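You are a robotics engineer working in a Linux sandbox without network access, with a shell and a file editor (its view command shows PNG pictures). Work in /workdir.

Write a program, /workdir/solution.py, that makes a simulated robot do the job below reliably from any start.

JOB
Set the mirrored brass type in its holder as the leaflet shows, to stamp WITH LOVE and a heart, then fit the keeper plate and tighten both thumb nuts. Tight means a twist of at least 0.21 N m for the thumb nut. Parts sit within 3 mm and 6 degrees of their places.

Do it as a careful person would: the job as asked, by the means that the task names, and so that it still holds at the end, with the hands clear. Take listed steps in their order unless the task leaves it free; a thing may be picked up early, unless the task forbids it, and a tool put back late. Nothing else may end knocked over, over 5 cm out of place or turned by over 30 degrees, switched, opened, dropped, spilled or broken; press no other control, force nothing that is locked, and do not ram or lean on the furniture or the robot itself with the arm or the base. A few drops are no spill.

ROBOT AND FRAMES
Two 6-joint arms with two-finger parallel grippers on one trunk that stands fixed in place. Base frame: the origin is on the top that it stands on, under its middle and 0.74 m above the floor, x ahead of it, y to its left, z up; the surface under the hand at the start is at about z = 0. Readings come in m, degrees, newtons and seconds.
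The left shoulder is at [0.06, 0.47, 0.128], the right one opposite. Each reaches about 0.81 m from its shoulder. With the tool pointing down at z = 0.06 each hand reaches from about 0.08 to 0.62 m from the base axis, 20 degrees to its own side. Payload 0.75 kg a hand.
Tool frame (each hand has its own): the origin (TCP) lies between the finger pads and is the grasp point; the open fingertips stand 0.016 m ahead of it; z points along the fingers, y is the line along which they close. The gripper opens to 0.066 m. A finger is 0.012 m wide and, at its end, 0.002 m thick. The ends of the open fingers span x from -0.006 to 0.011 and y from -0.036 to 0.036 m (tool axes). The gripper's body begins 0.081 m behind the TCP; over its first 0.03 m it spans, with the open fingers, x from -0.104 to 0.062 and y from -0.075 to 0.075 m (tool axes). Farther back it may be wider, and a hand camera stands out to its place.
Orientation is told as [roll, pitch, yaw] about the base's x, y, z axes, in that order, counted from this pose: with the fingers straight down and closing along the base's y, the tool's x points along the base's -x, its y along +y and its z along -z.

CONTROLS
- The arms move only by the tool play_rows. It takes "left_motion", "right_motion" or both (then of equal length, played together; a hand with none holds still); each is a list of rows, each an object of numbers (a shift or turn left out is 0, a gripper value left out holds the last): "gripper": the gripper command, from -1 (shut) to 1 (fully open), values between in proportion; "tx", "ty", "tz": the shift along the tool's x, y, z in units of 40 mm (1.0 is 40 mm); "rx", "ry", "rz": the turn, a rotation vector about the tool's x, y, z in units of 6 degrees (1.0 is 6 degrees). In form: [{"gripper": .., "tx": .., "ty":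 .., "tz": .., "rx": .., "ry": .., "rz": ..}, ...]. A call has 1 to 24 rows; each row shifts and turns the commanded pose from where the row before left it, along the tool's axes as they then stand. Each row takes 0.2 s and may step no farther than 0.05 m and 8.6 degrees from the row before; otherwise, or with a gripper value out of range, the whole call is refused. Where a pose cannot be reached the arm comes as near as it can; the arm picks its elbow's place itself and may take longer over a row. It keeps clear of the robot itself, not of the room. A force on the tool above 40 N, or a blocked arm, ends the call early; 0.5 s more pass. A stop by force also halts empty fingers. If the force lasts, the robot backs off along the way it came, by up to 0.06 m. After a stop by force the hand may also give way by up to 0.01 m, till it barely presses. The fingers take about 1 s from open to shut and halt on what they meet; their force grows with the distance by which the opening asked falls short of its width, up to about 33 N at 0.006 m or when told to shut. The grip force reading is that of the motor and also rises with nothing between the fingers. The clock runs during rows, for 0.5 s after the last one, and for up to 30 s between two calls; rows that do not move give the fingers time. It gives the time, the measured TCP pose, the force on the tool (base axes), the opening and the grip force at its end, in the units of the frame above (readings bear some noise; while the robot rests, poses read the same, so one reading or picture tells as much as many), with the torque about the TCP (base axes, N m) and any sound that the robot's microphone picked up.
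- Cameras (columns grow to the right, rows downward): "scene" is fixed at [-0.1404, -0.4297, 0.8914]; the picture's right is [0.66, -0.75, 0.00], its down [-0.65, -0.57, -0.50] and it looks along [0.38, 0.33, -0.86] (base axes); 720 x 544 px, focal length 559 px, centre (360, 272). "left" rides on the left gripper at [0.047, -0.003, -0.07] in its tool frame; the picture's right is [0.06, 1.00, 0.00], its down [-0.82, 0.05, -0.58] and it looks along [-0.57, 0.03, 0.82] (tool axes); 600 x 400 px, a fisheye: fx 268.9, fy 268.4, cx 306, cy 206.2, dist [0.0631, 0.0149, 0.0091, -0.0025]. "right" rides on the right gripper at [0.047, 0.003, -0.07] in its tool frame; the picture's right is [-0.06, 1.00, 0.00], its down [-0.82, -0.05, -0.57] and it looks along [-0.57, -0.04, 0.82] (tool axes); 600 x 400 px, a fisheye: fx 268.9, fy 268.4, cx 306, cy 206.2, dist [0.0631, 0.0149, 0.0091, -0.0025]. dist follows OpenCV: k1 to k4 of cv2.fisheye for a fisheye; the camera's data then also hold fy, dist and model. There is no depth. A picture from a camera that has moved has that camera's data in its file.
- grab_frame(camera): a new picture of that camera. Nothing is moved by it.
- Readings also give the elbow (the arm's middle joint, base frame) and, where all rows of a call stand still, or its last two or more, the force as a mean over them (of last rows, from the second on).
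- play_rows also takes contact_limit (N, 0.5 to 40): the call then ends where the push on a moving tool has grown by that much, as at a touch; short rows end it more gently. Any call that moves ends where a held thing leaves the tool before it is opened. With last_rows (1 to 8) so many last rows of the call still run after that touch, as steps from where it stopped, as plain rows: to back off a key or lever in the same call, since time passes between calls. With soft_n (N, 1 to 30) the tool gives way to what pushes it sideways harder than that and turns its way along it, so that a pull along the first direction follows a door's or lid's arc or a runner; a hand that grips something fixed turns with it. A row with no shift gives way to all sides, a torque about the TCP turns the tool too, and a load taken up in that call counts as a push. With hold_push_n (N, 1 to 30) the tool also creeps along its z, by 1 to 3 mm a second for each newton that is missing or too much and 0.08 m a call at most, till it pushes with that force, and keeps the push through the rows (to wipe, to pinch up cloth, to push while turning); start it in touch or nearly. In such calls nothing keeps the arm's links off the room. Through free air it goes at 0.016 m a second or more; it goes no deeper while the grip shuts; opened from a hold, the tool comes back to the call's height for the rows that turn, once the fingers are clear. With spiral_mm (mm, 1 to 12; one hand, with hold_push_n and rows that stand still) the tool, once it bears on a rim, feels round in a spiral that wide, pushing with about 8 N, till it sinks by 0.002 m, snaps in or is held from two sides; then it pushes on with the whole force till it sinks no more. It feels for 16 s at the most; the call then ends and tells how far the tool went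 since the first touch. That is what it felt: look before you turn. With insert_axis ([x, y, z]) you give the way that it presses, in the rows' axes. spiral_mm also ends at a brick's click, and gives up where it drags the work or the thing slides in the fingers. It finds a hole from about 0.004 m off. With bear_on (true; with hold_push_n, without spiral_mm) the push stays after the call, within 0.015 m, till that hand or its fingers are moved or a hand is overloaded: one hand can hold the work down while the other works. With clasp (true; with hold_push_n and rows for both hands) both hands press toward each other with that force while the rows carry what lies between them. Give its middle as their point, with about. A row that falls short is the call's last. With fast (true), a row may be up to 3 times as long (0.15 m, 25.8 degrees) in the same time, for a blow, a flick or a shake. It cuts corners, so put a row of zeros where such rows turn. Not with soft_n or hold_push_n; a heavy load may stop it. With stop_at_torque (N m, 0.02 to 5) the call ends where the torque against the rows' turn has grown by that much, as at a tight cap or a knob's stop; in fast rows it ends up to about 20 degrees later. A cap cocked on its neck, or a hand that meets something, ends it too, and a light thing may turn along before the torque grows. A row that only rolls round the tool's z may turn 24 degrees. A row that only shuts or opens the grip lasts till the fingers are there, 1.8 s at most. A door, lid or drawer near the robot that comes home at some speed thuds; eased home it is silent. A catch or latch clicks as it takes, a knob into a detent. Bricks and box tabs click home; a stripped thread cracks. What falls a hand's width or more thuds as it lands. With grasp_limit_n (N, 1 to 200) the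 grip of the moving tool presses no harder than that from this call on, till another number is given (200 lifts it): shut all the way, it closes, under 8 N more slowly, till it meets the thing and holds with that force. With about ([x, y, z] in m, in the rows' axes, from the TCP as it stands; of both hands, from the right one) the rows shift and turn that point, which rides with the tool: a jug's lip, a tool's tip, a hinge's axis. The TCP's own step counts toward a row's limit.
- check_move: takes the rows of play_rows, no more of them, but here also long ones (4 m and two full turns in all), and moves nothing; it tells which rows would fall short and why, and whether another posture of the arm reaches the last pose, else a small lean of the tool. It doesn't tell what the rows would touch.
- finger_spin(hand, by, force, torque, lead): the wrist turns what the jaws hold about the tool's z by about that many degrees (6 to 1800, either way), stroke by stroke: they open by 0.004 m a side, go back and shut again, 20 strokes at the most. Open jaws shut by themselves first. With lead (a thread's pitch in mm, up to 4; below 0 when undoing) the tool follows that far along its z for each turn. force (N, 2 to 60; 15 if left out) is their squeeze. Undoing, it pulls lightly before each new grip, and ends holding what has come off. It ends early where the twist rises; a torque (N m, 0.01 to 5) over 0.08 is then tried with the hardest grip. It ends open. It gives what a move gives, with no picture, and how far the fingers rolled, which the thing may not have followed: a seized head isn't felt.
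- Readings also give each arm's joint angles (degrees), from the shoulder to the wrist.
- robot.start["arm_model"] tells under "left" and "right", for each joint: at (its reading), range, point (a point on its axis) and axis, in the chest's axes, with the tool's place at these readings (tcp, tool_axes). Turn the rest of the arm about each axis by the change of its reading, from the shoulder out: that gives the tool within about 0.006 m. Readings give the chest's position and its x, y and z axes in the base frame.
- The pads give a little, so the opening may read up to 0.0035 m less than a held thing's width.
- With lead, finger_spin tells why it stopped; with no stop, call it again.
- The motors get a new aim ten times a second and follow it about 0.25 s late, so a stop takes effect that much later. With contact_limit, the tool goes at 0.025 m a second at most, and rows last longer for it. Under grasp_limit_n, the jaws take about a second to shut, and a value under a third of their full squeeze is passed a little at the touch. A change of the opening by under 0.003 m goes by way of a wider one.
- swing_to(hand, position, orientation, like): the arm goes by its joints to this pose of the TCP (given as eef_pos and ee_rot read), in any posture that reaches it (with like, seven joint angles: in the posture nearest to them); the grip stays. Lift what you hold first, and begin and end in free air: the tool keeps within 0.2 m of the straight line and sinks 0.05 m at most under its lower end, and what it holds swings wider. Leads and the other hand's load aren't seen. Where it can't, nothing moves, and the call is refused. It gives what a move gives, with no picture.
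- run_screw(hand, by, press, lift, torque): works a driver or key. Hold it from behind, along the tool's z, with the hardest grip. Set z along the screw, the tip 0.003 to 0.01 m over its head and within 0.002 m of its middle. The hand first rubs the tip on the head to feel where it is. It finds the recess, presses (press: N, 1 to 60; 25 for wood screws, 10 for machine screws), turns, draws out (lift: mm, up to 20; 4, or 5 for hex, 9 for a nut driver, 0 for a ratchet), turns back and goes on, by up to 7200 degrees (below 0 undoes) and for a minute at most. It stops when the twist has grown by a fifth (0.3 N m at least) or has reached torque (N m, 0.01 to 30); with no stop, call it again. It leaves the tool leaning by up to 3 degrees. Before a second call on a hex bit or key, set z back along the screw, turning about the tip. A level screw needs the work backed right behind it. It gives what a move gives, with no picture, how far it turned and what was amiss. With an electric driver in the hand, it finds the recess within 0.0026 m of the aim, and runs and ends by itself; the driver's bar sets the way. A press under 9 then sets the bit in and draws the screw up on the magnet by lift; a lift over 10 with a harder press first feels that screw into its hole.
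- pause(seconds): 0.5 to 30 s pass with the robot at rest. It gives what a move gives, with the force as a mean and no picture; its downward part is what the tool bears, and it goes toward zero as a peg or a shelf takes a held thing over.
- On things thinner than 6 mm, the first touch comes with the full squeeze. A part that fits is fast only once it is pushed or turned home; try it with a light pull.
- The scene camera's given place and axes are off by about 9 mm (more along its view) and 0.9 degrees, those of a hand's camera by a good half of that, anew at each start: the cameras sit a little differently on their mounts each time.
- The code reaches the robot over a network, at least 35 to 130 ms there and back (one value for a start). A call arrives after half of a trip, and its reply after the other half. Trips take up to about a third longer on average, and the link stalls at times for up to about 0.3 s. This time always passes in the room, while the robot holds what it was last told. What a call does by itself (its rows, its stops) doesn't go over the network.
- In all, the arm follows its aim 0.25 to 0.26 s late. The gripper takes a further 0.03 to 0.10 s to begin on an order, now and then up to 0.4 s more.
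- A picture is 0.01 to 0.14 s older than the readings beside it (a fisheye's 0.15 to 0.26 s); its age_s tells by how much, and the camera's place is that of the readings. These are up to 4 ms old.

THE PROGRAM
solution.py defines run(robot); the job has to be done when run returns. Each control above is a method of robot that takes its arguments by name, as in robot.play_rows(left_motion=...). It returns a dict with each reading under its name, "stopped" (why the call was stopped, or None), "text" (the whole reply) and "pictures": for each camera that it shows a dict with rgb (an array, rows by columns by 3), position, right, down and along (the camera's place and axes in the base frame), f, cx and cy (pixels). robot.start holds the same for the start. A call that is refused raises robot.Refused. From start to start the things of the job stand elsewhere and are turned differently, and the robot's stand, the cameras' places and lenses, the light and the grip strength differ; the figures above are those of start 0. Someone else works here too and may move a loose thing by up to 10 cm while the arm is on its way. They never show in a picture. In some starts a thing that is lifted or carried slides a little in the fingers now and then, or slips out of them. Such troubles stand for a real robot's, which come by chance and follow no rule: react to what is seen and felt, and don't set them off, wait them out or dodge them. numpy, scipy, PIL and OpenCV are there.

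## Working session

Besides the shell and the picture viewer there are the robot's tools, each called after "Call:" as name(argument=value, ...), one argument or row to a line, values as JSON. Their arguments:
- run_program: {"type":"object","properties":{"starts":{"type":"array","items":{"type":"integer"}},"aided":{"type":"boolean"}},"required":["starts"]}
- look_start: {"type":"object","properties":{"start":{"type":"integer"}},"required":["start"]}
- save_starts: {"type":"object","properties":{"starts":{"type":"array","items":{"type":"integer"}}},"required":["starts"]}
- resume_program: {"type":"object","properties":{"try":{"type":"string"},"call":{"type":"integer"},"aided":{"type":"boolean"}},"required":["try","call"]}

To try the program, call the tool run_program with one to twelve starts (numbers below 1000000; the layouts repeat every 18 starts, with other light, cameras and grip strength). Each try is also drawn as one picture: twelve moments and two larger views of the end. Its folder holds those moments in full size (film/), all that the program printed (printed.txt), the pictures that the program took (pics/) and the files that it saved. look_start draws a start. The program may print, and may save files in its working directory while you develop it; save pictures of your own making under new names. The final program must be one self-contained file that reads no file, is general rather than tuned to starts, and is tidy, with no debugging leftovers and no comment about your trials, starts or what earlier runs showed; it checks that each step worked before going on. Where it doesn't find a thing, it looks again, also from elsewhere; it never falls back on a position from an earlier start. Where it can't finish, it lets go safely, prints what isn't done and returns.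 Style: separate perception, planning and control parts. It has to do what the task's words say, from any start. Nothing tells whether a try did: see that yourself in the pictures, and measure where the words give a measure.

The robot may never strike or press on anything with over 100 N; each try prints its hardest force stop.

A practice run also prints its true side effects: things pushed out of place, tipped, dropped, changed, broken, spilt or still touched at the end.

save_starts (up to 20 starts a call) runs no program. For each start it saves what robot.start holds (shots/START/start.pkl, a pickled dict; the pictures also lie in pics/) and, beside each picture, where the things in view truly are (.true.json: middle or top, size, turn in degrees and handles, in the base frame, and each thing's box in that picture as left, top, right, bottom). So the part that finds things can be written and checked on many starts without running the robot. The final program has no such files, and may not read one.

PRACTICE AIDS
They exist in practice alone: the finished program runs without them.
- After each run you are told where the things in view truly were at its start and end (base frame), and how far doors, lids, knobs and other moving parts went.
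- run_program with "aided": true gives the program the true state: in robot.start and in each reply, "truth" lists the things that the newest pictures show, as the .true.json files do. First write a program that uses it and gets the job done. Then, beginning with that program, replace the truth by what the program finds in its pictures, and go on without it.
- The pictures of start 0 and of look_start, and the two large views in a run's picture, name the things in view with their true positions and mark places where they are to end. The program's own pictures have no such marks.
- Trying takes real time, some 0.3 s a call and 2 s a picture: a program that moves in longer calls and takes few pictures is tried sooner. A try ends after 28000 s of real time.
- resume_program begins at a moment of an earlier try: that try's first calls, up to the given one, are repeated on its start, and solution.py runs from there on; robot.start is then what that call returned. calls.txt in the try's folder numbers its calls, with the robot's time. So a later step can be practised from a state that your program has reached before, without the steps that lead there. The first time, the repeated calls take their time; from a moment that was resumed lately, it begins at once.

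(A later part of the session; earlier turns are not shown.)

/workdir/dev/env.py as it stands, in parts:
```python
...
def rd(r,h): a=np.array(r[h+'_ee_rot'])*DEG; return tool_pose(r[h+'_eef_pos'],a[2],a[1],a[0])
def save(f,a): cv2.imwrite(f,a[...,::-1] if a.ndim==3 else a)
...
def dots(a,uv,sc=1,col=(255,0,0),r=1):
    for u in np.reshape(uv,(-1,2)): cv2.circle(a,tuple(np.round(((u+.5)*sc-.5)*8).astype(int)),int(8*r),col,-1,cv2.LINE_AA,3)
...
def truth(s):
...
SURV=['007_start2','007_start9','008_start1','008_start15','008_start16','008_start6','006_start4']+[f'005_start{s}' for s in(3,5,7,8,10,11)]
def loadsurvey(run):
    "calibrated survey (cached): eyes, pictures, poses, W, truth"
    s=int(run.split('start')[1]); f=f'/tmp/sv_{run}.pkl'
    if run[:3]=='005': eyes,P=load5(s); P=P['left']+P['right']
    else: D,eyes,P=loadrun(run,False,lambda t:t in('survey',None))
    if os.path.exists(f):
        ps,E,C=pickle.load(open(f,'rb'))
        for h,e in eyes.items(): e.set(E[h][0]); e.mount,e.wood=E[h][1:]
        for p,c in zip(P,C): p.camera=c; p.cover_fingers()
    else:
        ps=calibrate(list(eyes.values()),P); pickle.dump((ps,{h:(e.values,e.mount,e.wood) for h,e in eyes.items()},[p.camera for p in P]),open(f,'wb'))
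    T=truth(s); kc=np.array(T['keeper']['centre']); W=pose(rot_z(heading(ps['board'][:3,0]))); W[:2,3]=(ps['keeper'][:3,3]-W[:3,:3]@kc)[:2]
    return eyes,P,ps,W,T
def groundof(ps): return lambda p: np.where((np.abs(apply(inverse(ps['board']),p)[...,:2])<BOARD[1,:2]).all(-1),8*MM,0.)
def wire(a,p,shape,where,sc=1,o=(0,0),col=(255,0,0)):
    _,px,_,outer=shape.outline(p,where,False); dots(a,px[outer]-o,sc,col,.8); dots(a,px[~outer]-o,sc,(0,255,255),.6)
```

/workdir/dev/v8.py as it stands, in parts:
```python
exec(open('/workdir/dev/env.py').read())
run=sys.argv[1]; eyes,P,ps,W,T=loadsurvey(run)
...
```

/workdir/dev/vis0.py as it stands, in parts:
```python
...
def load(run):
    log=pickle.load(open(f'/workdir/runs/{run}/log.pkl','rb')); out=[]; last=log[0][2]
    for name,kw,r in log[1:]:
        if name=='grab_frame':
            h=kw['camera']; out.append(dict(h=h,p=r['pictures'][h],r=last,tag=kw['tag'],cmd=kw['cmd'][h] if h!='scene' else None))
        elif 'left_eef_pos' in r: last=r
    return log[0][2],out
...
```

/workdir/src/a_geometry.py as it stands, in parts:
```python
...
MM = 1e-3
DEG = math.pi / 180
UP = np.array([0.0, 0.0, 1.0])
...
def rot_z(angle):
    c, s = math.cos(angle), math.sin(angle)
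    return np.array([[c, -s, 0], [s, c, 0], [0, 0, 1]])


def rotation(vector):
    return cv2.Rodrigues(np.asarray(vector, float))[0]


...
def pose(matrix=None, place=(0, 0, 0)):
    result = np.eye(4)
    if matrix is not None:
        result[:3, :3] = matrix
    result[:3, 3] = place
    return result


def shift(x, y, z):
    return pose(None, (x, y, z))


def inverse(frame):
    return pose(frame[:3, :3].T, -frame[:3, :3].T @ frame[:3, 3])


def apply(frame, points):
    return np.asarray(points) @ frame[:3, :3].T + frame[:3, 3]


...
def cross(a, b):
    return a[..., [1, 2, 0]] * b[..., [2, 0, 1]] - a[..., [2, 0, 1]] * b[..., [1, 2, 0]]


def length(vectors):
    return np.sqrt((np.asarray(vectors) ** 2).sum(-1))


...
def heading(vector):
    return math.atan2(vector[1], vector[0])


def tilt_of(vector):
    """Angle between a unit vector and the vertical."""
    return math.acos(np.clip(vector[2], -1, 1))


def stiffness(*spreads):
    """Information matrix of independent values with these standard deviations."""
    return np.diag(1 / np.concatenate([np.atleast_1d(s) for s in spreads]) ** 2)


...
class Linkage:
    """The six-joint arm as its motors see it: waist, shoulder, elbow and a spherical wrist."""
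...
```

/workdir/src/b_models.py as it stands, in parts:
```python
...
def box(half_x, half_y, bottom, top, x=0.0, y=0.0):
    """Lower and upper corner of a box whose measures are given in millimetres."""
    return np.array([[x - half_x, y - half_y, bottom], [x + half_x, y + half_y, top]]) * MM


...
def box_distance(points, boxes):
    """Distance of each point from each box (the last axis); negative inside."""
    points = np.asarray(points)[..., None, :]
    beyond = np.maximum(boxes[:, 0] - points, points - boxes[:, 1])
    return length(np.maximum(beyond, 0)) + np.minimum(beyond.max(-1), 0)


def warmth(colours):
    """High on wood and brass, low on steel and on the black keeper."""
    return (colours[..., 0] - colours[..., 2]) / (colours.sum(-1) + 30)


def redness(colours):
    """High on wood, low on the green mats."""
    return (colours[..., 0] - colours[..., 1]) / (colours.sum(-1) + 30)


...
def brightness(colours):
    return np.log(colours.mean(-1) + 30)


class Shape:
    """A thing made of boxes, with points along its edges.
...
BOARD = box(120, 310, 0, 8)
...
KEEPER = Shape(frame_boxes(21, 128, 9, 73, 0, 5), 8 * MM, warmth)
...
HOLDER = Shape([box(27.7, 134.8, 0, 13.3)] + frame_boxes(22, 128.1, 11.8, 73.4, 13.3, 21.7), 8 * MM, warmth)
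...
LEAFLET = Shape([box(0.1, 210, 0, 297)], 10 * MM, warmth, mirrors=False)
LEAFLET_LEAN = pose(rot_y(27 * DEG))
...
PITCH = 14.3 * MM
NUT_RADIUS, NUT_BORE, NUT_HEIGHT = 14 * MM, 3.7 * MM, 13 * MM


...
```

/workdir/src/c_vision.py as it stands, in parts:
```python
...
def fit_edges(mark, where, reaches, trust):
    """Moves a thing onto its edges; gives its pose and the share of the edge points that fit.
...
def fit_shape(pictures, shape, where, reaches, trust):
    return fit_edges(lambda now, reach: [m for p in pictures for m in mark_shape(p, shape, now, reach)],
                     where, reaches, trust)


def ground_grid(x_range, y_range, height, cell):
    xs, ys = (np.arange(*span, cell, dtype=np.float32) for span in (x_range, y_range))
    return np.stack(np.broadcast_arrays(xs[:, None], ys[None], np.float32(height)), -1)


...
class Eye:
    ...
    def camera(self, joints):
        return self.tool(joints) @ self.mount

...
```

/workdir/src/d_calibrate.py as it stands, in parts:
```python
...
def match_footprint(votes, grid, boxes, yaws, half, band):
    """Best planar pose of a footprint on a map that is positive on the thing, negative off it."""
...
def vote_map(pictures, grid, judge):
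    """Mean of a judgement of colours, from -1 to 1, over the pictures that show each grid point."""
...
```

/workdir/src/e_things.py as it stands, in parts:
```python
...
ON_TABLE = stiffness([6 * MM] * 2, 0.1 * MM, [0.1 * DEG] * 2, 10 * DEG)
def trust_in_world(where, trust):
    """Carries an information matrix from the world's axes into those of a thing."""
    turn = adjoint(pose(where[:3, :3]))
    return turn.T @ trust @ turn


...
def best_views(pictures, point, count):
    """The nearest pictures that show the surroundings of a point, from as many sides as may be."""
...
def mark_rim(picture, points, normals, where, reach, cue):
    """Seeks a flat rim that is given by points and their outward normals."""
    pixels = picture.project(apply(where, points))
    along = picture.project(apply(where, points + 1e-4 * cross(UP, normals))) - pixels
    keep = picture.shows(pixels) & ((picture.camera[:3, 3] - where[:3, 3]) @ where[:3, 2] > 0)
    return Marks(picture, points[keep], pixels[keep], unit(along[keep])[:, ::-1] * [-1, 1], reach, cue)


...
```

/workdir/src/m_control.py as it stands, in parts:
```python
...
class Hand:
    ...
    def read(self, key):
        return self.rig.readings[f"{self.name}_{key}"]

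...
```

View /tmp/m.png

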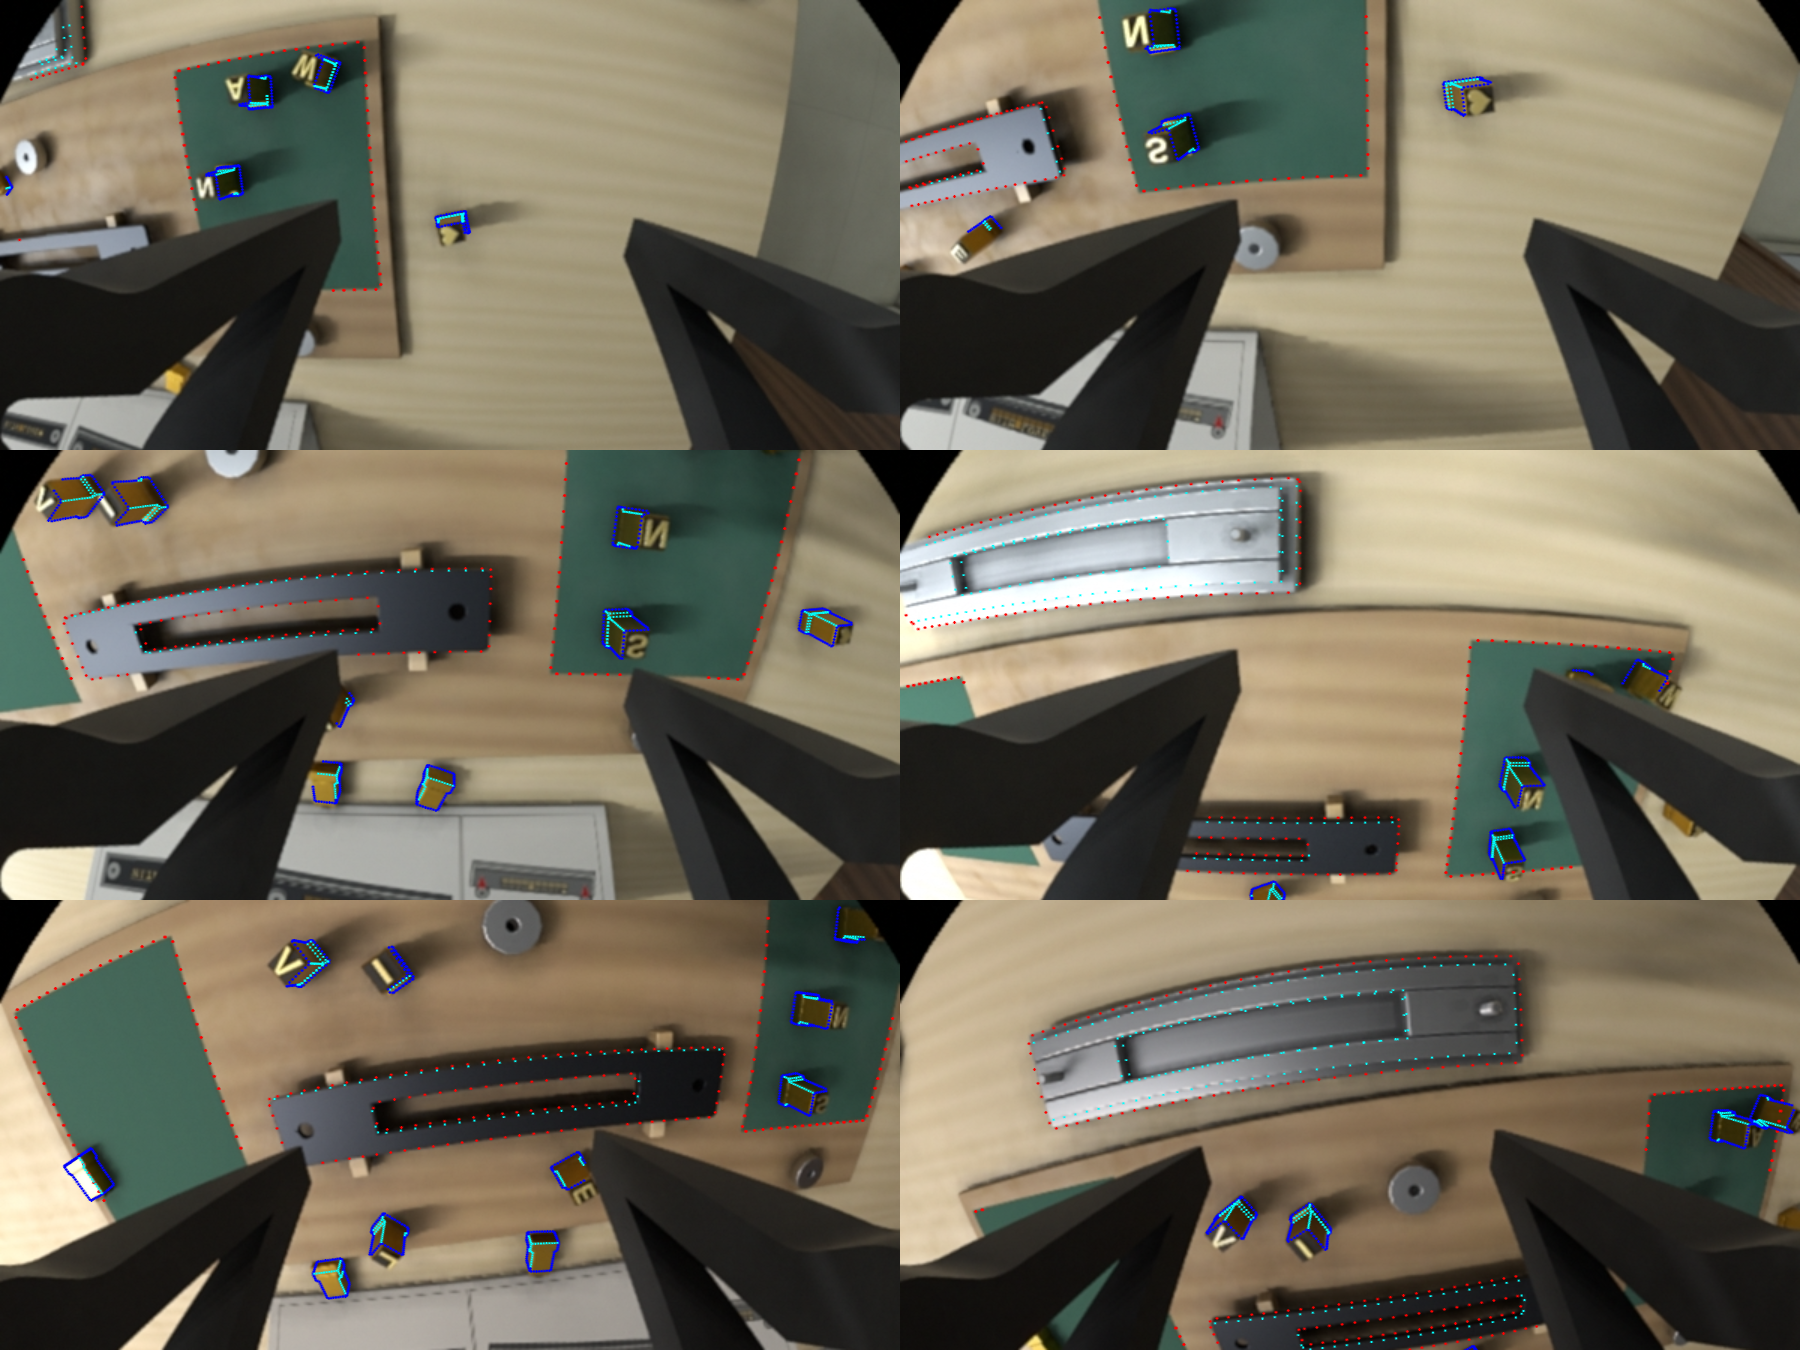

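```bash
cd /workdir; cat >> src/e_things.py <<'E'


class Nut:
    """A thumb nut; its origin is the middle of its underside."""

    name, shape = "nut", NUT

    def __init__(self, where):
        self.pose = where

    @property
    def middle(self):
        return apply(self.pose, (0, 0, NUT.height / 2))

    @property
    def standing(self):
        return tilt_of(self.pose[:3, 2]) < 7 * DEG


def fit_nut(pictures, nut, reaches, trust):
    """Moves a nut onto the rim of its top and of its bore; gives the share of them that fits."""
    angles = np.arange(36) * 10 * DEG
    spokes = np.column_stack([np.cos(angles), np.sin(angles), np.zeros(36)])
    top = NUT.height * UP

    def mark(where, reach):
        marks = [mark_rim(p, NUT_RADIUS * spokes + top, spokes, where, reach, NUT.cue) for p in pictures]
        if reach <= 4:
            marks += [mark_rim(p, NUT_BORE * spokes[::3] + top, spokes[::3], where, reach,
                               lambda colours: 0.1 * brightness(colours)) for p in pictures]
        return marks

    nut.pose, share = fit_edges(mark, nut.pose, reaches, trust)
    return share


def search_nut(pictures, seed, board, ground):
    """The nut round a seed, flat or leaning on the edge of the board, and the share that fits."""
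    views = best_views(pictures, seed, 5)
    flat = shift(seed[0], seed[1], ground(seed))
    trials = [(flat, ON_TABLE)]
    beyond = np.abs(apply(inverse(board), seed)[:2]) - BOARD[1, :2]
    for axis in np.flatnonzero((-8 * MM < beyond) & (beyond < 24 * MM) & (beyond[::-1] < 10 * MM)):
        outward = board[:3, axis] * np.sign((seed - board[:3, 3]) @ board[:3, axis])
        for lean in 18 * DEG, 30 * DEG, 43 * DEG:
            turn = rotation(cross(UP, outward) * lean)
            top = [seed[0], seed[1], NUT_RADIUS * math.sin(lean) + NUT.height * math.cos(lean)]
            trials.append((pose(turn, top - NUT.height * turn[:, 2]), stiffness([5 * MM] * 2, 1 * MM, [6 * DEG] * 3)))
    nuts = [Nut(where) for where, _ in trials]
    shares = [fit_nut(views, nut, (10, 6, 3.5, 2), trust_in_world(*trial)) for nut, trial in zip(nuts, trials)]
    shares[0] += 0.06
    return nuts[np.argmax(shares)], max(shares)


def find_nuts(pictures, area, board, ground, taken):
    """Finds the nuts in an area; taken(points) tells where other grey things are."""
    grid = ground_grid(*area, 0, 3 * MM)
    grid[..., 2] = np.maximum(ground(grid) + NUT.height, 15 * MM)
    votes = vote_map(pictures, grid, grey_vote)
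    votes[taken(grid)] = -0.5
    radii = length(ground_grid((-21 * MM, 22 * MM), (-21 * MM, 22 * MM), 0, 3 * MM))
    disc, ring = radii < 11.5 * MM, (16 * MM < radii) & (radii < 22 * MM)
    scores = cv2.filter2D(votes, -1, (disc / disc.sum() - ring / ring.sum()) / 2)
    nuts = []
    for _ in range(6):
        best = np.unravel_index(scores.argmax(), scores.shape)
        if scores[best] < 0.3:
            break
        nut, share = search_nut(pictures, grid[best].astype(float), board, ground)
        nut.info = (scores[best], share)
        scores[length((grid - grid[best])[..., :2]) < 24 * MM] = 0
        if share > 0.:
            nuts.append(nut)
    return nuts


def find_leaflet(pictures, board):
    """The pose of the leaflet, which stands behind the board, or None."""
    x, y, _ = board[:3, 3]
    grid = ground_grid((x + 0.05, x + 0.36), (y - 0.42, y + 0.42), 0, 5 * MM)
    score, foot = match_footprint(vote_map(pictures, grid, grey_vote), grid, [box(12, 210, 0, 1, x=12)],
                                  np.arange(-15, 16, 2.5) * DEG, (0.1, 0.24), 12 * MM)
    views = [p for p in pictures if p.camera[0, 2] > -0.75 and p.camera[0, 3] > x - 0.2]
    where, share = fit_shape(views, LEAFLET, foot @ LEAFLET_LEAN, (20, 10, 5, 3), trust_in_world(
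        foot @ LEAFLET_LEAN, stiffness([15 * MM] * 2, 0.5 * MM, 0.2 * DEG, [3 * DEG] * 2)))
    return where, score, share
E
python3 - <<'E'
s=open('/workdir/src/b_models.py').read()
s=s.replace("NUT_RADIUS, NUT_BORE, NUT_HEIGHT = 14 * MM, 3.7 * MM, 13 * MM\n","""NUT = Shape([box(14, 6, 0, 13), box(6, 14, 0, 13), box(10.5, 10.5, 0, 13)], 5 * MM,
            lambda colours: np.maximum(warmth(colours), -0.02 - redness(colours)))
NUT_RADIUS, NUT_BORE = 13.7 * MM, 3.7 * MM
""")
open('/workdir/src/b_models.py','w').write(s)
s=open('/workdir/dev/env.py').read()
s=s.replace("W=pose(rot_z(heading(ps['board'][:3,0]))); W[:2,3]","W=pose(rot_z(heading(ps['board'][:3,0])*(s!=15))); W[:2,3]")
open('/workdir/dev/env.py','w').write(s)
E
cat > dev/v9.py <<'E'
exec(open('/workdir/dev/env.py').read())
ims=[]
for run in (sys.argv[1:] or SURV):
    eyes,P,ps,W,T=loadsurvey(run); t0=time.process_time()
    lf,sc,sh=find_leaflet(P,ps['board']); t1=time.process_time()
    def taken(g):
        near=lambda F,S,m: box_distance(apply(inverse(F),g)*[1,1,0],S.boxes[:,:,:]*[1,1,0]).min(-1)<m
        q=apply(inverse(lf),g)
        return near(ps['holder'],HOLDER,.004)|near(ps['keeper'],KEEPER,.004)|((q[...,0]>0)&(abs(q[...,1])<.21))|(length(g[...,:2])<.05)
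    N=find_nuts(P,((-.06,ps['board'][0,3]+.2),(-.55,.55)),ps['board'],groundof(ps),taken); out=[]
    for b in N:
        k=min(T,key=lambda k:length(apply(W,T[k]['centre'])-b.middle)); t=T[k]; e=(apply(W,t['centre'])-b.middle)*1e3
        out.append(f"{k[:3]} {e.round(1) if k[:3]=='nut' else b.middle} {tilt_of(b.pose[:3,2])/DEG:.0f}/{t['tilt']} {b.info[0]:.2f} {b.info[1]:.2f}")
    r=inverse(ps['board'])@lf
    print(run[4:],f'{t1-t0:.1f}s {time.process_time()-t1:.1f}s leaf {sc:.2f} {sh:.2f}',(r[:2,3]*1e3).round(),round(heading(r[:3,0])/DEG),round(tilt_of(r[:3,2])/DEG),'|','; '.join(out))
    p=P[13 if len(P)==22 else 2]; a=p.rgb.copy(); wire(a,p,LEAFLET,lf); ims.append(a[100:])
save('/tmp/m.png',grid(ims[:9],3))
E
python3 dev/v9.py
```

```text
start2 0.2s 0.7s leaf 0.29 0.80 [187.  63.] -2 28 | nut [1.3 0.7 0.5] 0/0 0.87 0.89; nut [-1.8  0.9  0.5] 0/0 0.71 0.80; h [-0.06  0.01  0.01] 0/90 0.47 0.14; h [-0.06 -0.01  0.01] 0/90 0.43 0.21; w [0.1  0.36 0.01] 0/0 0.40 0.33; i [ 0.15 -0.43  0.01] 0/90 0.35 0.20
start9 0.2s 0.5s leaf 0.46 0.70 [190. -30.] 2 26 | nut [0.2 0.3 0.5] 0/0 0.96 1.01; nut [-0.6 -0.4  0.5] 0/0 0.89 0.98; w [0.45 0.23 0.01] 0/0 0.55 0.26; w [0.45 0.17 0.01] 0/0 0.50 0.21; w [0.45 0.2  0.01] 0/0 0.50 0.19; w [0.45 0.15 0.01] 0/0 0.48 0.21
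start1 0.2s 0.6s leaf 0.51 0.62 [171. -11.] 0 27 | nut [ 0.3 -0.3  0.5] 0/0 0.96 0.87; nut [ 0.3 -0.   0.3] 13/16 0.82 0.73; l [ 0.49 -0.2   0.01] 0/0 0.58 0.21; bla [0.49 0.2  0.01] 0/0 0.53 0.24; w [-0.06  0.37  0.01] 0/0 0.53 0.12; w [-0.06  0.33  0.01] 0/0 0.46 0.11
start15 0.2s 0.5s leaf 0.46 0.54 [166.  11.] -2 27 | nut [0.1 0.5 0.4] 0/0 0.95 0.75; nut [ 2.5 -0.2  0.5] 0/0 0.71 0.80; t [ 0.5  -0.22  0.01] 0/90 0.54 0.19; o [0.49 0.   0.01] 0/90 0.52 0.27; bla [0.49 0.04 0.01] 0/90 0.52 0.22; t [ 0.5  -0.19  0.01] 0/90 0.52 0.24
start16 0.2s 0.5s leaf 0.47 0.65 [174. -42.] -2 28 | nut [ 1.4 -0.7  0.5] 0/0 0.82 0.82; nut [ 0.3 -0.3 -0.1] 14/16 0.77 0.55; w [0.45 0.17 0.01] 0/0 0.55 0.27; l [ 0.44 -0.2   0.01] 0/95 0.52 0.24; l [ 0.44 -0.23  0.01] 0/95 0.51 0.25; i [0.44 0.03 0.01] 0/90 0.50 0.21
start6 0.2s 0.4s leaf 0.38 0.56 [185.  18.] -4 29 | nut [0.8 0.9 0.5] 0/0 0.91 0.77; nut [-0.6 -0.   0.5] 0/0 0.81 0.82; l [-0.06 -0.01  0.01] 0/0 0.46 0.24; l [-0.06  0.02  0.01] 0/0 0.46 0.25; hea [0.47 0.17 0.01] 0/0 0.45 0.20; v [ 0.1  -0.55  0.01] 0/90 0.43 0.22
start4 0.2s 0.5s leaf 0.38 0.69 [164. -30.] 3 29 | nut [-0.5 -0.7  0.4] 0/0 0.97 0.99; nut [ 0.2 -0.2  0.5] 0/0 0.95 0.92; s [0.43 0.18 0.01] 0/0 0.52 0.29; s [0.43 0.12 0.01] 0/0 0.49 0.18; s [0.43 0.15 0.01] 0/0 0.48 0.19; nut [117.1 136.    0.5] 0/0 0.47 0.18
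start3 0.3s 0.8s leaf 0.23 0.68 [189.  -4.] 1 28 | nut [ 0.1 -0.1  0.6] 0/0 0.79 0.96; nut [ 2.8  1.1 -2.8] 39/36 0.48 0.28; i [-0.07 -0.01  0.01] 0/0 0.43 0.14; i [-0.06  0.01  0.01] 0/0 0.39 0.11; hea [0.14 0.51 0.01] 0/90 0.36 0.29; l [ 0.1  -0.35  0.01] 0/90 0.34 0.42
start5 0.3s 0.8s leaf 0.41 0.62 [174.   8.] -2 27 | nut [ 0.4 -0.   0.5] 0/0 0.97 0.98; nut [-0.2 -0.2 -0.9] 34/34 0.71 0.74; e [ 0.48 -0.14  0.01] 0/0 0.53 0.20; s [0.51 0.26 0.01] 0/0 0.49 0.20; t [0.5  0.14 0.01] 0/0 0.47 0.20; t [0.5  0.23 0.01] 0/0 0.44 0.16
start7 0.3s 0.8s leaf 0.41 0.69 [171.  69.] -1 26 | nut [-0.  -0.2  0.5] 0/0 0.95 0.99; nut [-0.   0.3  0.6] 0/0 0.61 0.97; s [0.5  0.32 0.01] 0/0 0.48 0.26; nut [-81.7  65.7   8.5] 0/0 0.44 0.20; i [ 0.05 -0.01  0.01] 0/0 0.43 0.18; s [0.5  0.3  0.01] 0/0 0.43 0.21
start8 0.3s 1.0s leaf 0.41 0.57 [179. -76.] -4 27 | nut [ 0.2 -0.   0.5] 0/0 0.80 0.99; nut [-3.1  1.   5.5] 0/44 0.75 0.29; i [ 0.48 -0.22  0.01] 0/0 0.58 0.22; nut [-63.1  62.1   8.5] 0/0 0.45 0.18; nut [-40.3  59.    5.5] 0/44 0.45 0.16; o [0.5  0.11 0.01] 0/0 0.44 0.18
start10 0.3s 0.6s leaf 0.11 0.70 [200. -82.] 1 29 | nut [ 0.1 -0.1  0.5] 0/0 0.86 1.01; i [-0.05 -0.    0.01] 0/0 0.45 0.20; nut [ 0.3 -0.1  0.5] 0/0 0.37 0.49; i [-0.07  0.03  0.01] 0/0 0.37 0.19; h [ 0.1  -0.35  0.01] 0/0 0.33 0.43; o [0.42 0.18 0.01] 0/0 0.33 0.22
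start11 0.3s 0.8s leaf 0.31 0.65 [180. -40.] 4 27 | nut [0.2 0.4 0.6] 0/0 0.92 1.01; nut [0.1 0.  0.5] 0/0 0.80 0.94; o [0.49 0.21 0.01] 0/0 0.47 0.23; i [-0.05  0.01  0.01] 0/95 0.44 0.10; o [0.49 0.17 0.01] 0/0 0.40 0.20; o [0.5  0.04 0.01] 0/0 0.38 0.19
```

View /tmp/m.png

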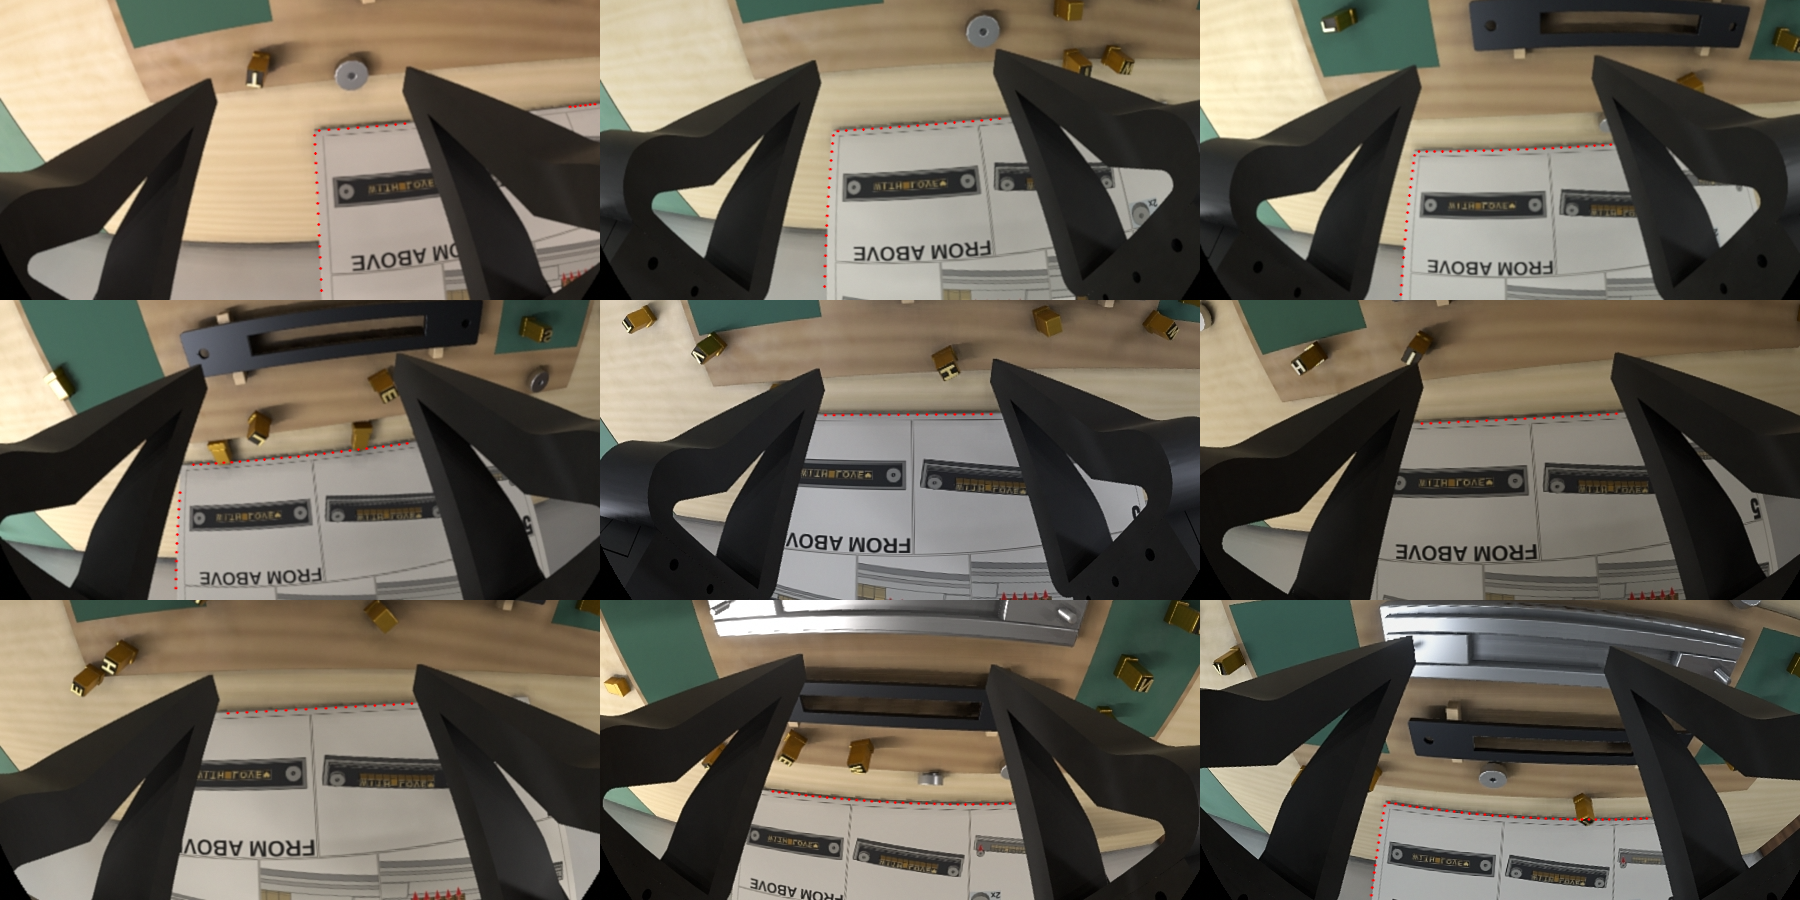

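```bash
cd /workdir; cat > src/g_bodies.py <<'E'


# ======================================================================================
# Planning: room for the arms
# ======================================================================================

def finger_points():
    """Points on the skin of a finger; y counts outward from its tip."""
    points = []
    for z in 16, 12.5, 9, 5, 0, -6, -13, -20, -27, -32, -42, -55:
        back = 16 - z
        far, near = -1.4 - 0.364 * back, min(8.4 + 0.2 * back, 20)
        inner, outer = 0.1 * back, np.interp(back, (0, 36, 43, 48), (1.9, 17.5, 22, 42))
        points += [(x, y, z) for x in np.linspace(far, near, 4) for y in (inner, outer)]
        points += [(x, y, z) for x in (far, near) for y in np.linspace(inner, outer, 4)[1:3] if back > 10]
    return np.array(points) * MM


FINGER = finger_points()
# Balls (middle and radius) that hold the two cameras, the rail and the motor of the gripper.
PALM = np.array([(x, y, z, 12) for x, z in ((53, -72), (53, -95), (35, -72)) for y in (-10, 10)]
                + [(x, y, z, 15) for x, z in ((-92, -103), (-92, -125), (-65, -100)) for y in (-12, 12)]
                + [(0, y, -98, 22) for y in (-60, -30, 0, 30, 60)]
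                + [(0, 0, z, 42) for z in (-130, -165, -200)]) * MM
POLE = [box(47, 30, 0, 65), box(30, 47, 0, 65), box(27, 27, 0, 900)]
ARM_FOOT = [box(102, 45, 0, 22), box(45, 102, 0, 22), box(78, 78, 0, 22), box(62, 62, 0, 150),
            box(60, 60, 0, 80, x=-140)]
E
cat > dev/v10.py <<'E'
exec(open('/workdir/dev/env.py').read())
ims=[]
for s in (2,9):
    st=pickle.load(open(f'/workdir/shots/{s}/start.pkl','rb')); c=st['pictures']['scene']; a=cv2.resize(np.array(c['rgb']),None,fx=1.3,fy=1.3); R=np.array([c['right'],c['down'],c['along']])
    def pr(p): q=(np.asarray(p)-c['position'])@R.T; return q[...,:2]/q[...,2:]*c['f']+[c['cx'],c['cy']]
    for h in('left','right'):
        L=Linkage(st,h); T=rd(st,h)
        dots(a,pr(Shape(ARM_FOOT,.01,None).points+L.shoulder*[1,1,0]),1.3,(255,255,0),.8)
        for sg in(1,-1): dots(a,pr(apply(T,(FINGER+[0,.033,0])*[1,sg,1])),1.3,(255,0,0),.6)
        for b in PALM:
            p=apply(T,b[:3]); cv2.circle(a,tuple((pr(p)*1.3).astype(int)),int(b[3]*c['f']*1.3/((p-c['position'])@R[2])),(0,255,255),1)
    dots(a,pr(Shape(POLE,.01,None).points),1.3,(0,255,0),.8); ims.append(a)
save('/tmp/m.png',np.hstack(ims))
E
python3 dev/v10.py
```

```text
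(no output)
```

View /tmp/m.png

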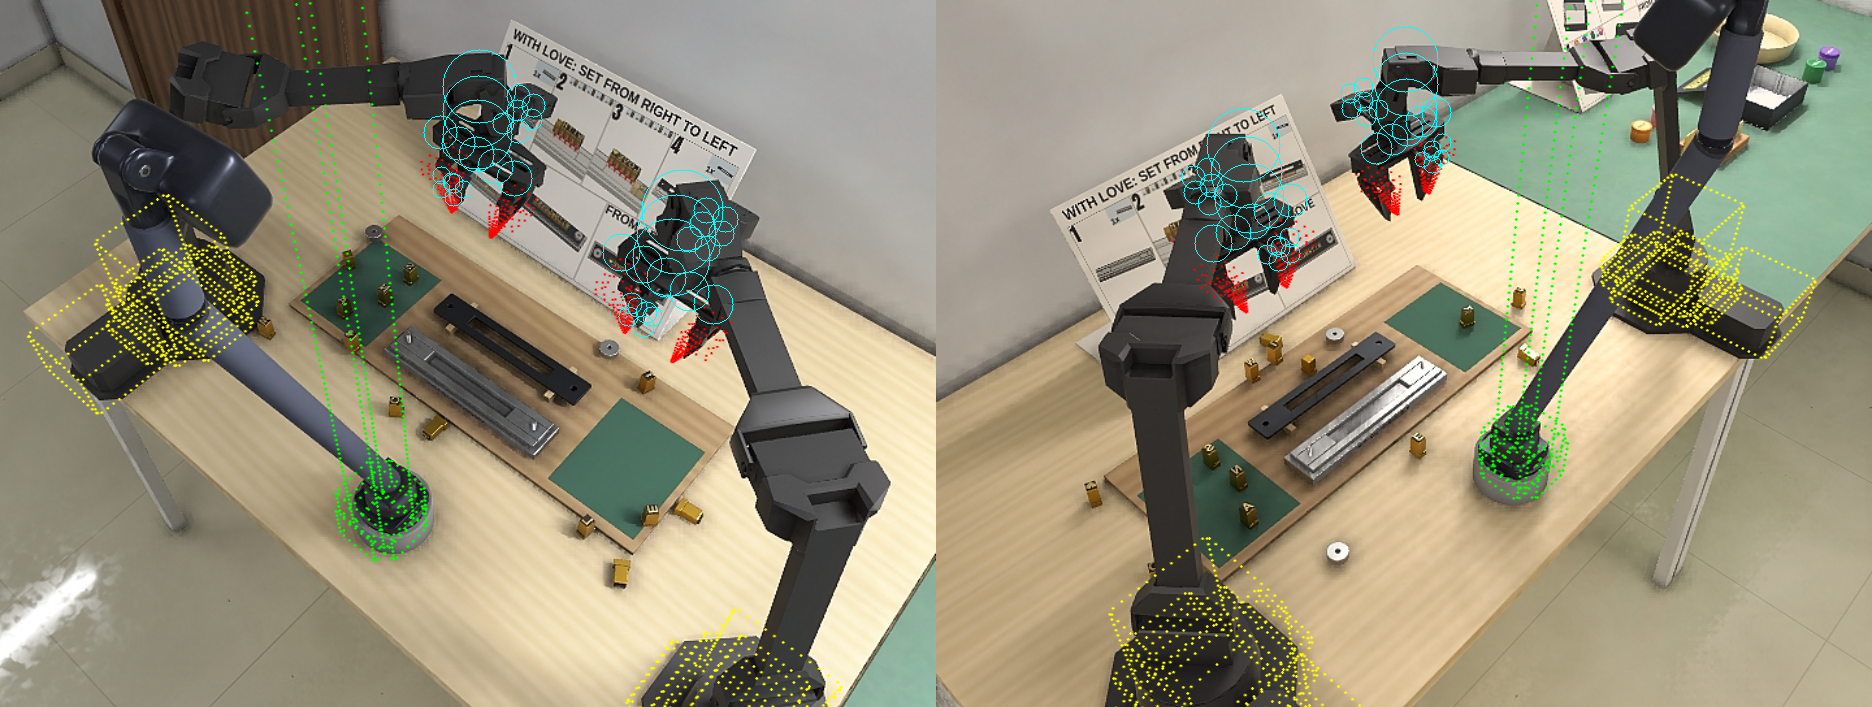

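```bash
cd /workdir; cat > /tmp/a.py <<'E'
exec(open('/workdir/dev/env.py').read())
for s,us in((2,[(395,510),(378,482),(180,280),(130,165),(265,215)]),(9,[(575,472),(590,420),(750,190),(795,140),(770,30)])):
    st=pickle.load(open(f'/workdir/shots/{s}/start.pkl','rb')); c=st['pictures']['scene']; R=np.array([c['right'],c['down'],c['along']]); o=np.array(c['position'])
    for u in us:
        d=np.array([*((np.array(u)/1.3-[c['cx'],c['cy']])/c['f']),1])@R; print(s,(o-d*o[1]/d[1])*1e3)
E
python3 /tmp/a.py; python3 - <<'E'
exec(open('/workdir/dev/env.py').read())
for s in range(18):
    T=truth(s); k=T['keeper']['centre']; h=T['holder']
    near=[f"{n[:5]}{np.round(np.array(t['centre'][:2])*1e3).astype(int).tolist()}{'L' if t['tilt'] else ''}" for n,t in T.items() if n not in('holder','keeper') and n[:4]!='type' and (length(t['centre'][:2])<.13 or t['centre'][0]>k[0]+.105 or length(np.abs(t['centre'][:2])-np.array([.06,.47]))<.17)]
    print(s,'K',k[:2],'H',h['centre'][:2],h['yaw'],h['tilt'],len(T),' '.join(near))
E
```

```text
2 [21.99  0.   -1.24]
2 [  1.4    0.   101.06]
2 [-148.11    0.    601.28]
2 [-153.16    0.    714.18]
2 [-66.42   0.   604.  ]
9 [ 13.06   0.   -21.64]
9 [-0.03  0.   92.3 ]
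9 [-137.24    0.    502.46]
9 [-166.09    0.    566.14]
9 [-122.04    0.    649.87]
0 K [0.34, -0.04] H [0.237, -0.061] -104.0 0 17 t[157, -349]
1 K [0.34, 0.01] H [0.152, -0.018] 72.0 4 18 v[173, -344] nut0.[450, 15]L
2 K [0.292, 0.052] H [0.204, 0.052] -90.0 0 18 w[94, 346]
3 K [0.29, 0.01] H [0.202, 0.01] -90.0 0 18 i[114, -21] nut0.[397, 51]L
4 K [0.29, 0.01] H [0.145, -0.019] 82.0 9 19 o[65, 324]
5 K [0.34, 0.06] H [0.252, 0.06] -90.0 0 18 
6 K [0.29, -0.04] H [0.202, -0.04] -90.0 0 18 t[413, -245]L v[124, -357]L
7 K [0.34, 0.06] H [0.252, 0.06] -90.0 0 18 i[80, -70]
8 K [0.34, 0.06] H [0.252, 0.06] -90.0 0 17 
9 K [0.29, 0.06] H [0.202, 0.06] -90.0 0 17 h[424, 45]L o[209, 419] e[116, 54]
10 K [0.24, 0.06] H [0.152, 0.06] -90.0 0 18 i[81, 71] t[354, -212] l[375, -29]L heart[381, 371] nut0.[137, 345]
11 K [0.34, 0.06] H [0.252, 0.06] -90.0 0 18 nut0.[186, 438]
12 K [0.34, -0.04] H [0.252, -0.04] -90.0 0 17 heart[465, 115]
13 K [0.34, 0.06] H [0.252, 0.06] -90.0 0 18 w[465, 297]L
14 K [0.34, 0.01] H [0.191, -0.04] -51.0 4 17 
15 K [0.343, -0.039] H [0.162, -0.099] 88.0 0 17 t[465, -175]L blank[470, 56]L o[467, -20]L
16 K [0.29, 0.01] H [0.202, 0.01] -90.0 0 19 i[419, 17]L l[414, -221]L o[93, 52] heart[108, 71]L nut-0[11, -108]
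17 K [0.29, 0.06] H [0.132, 0.026] -71.0 5 18 w[121, 342] heart[75, 337]
```

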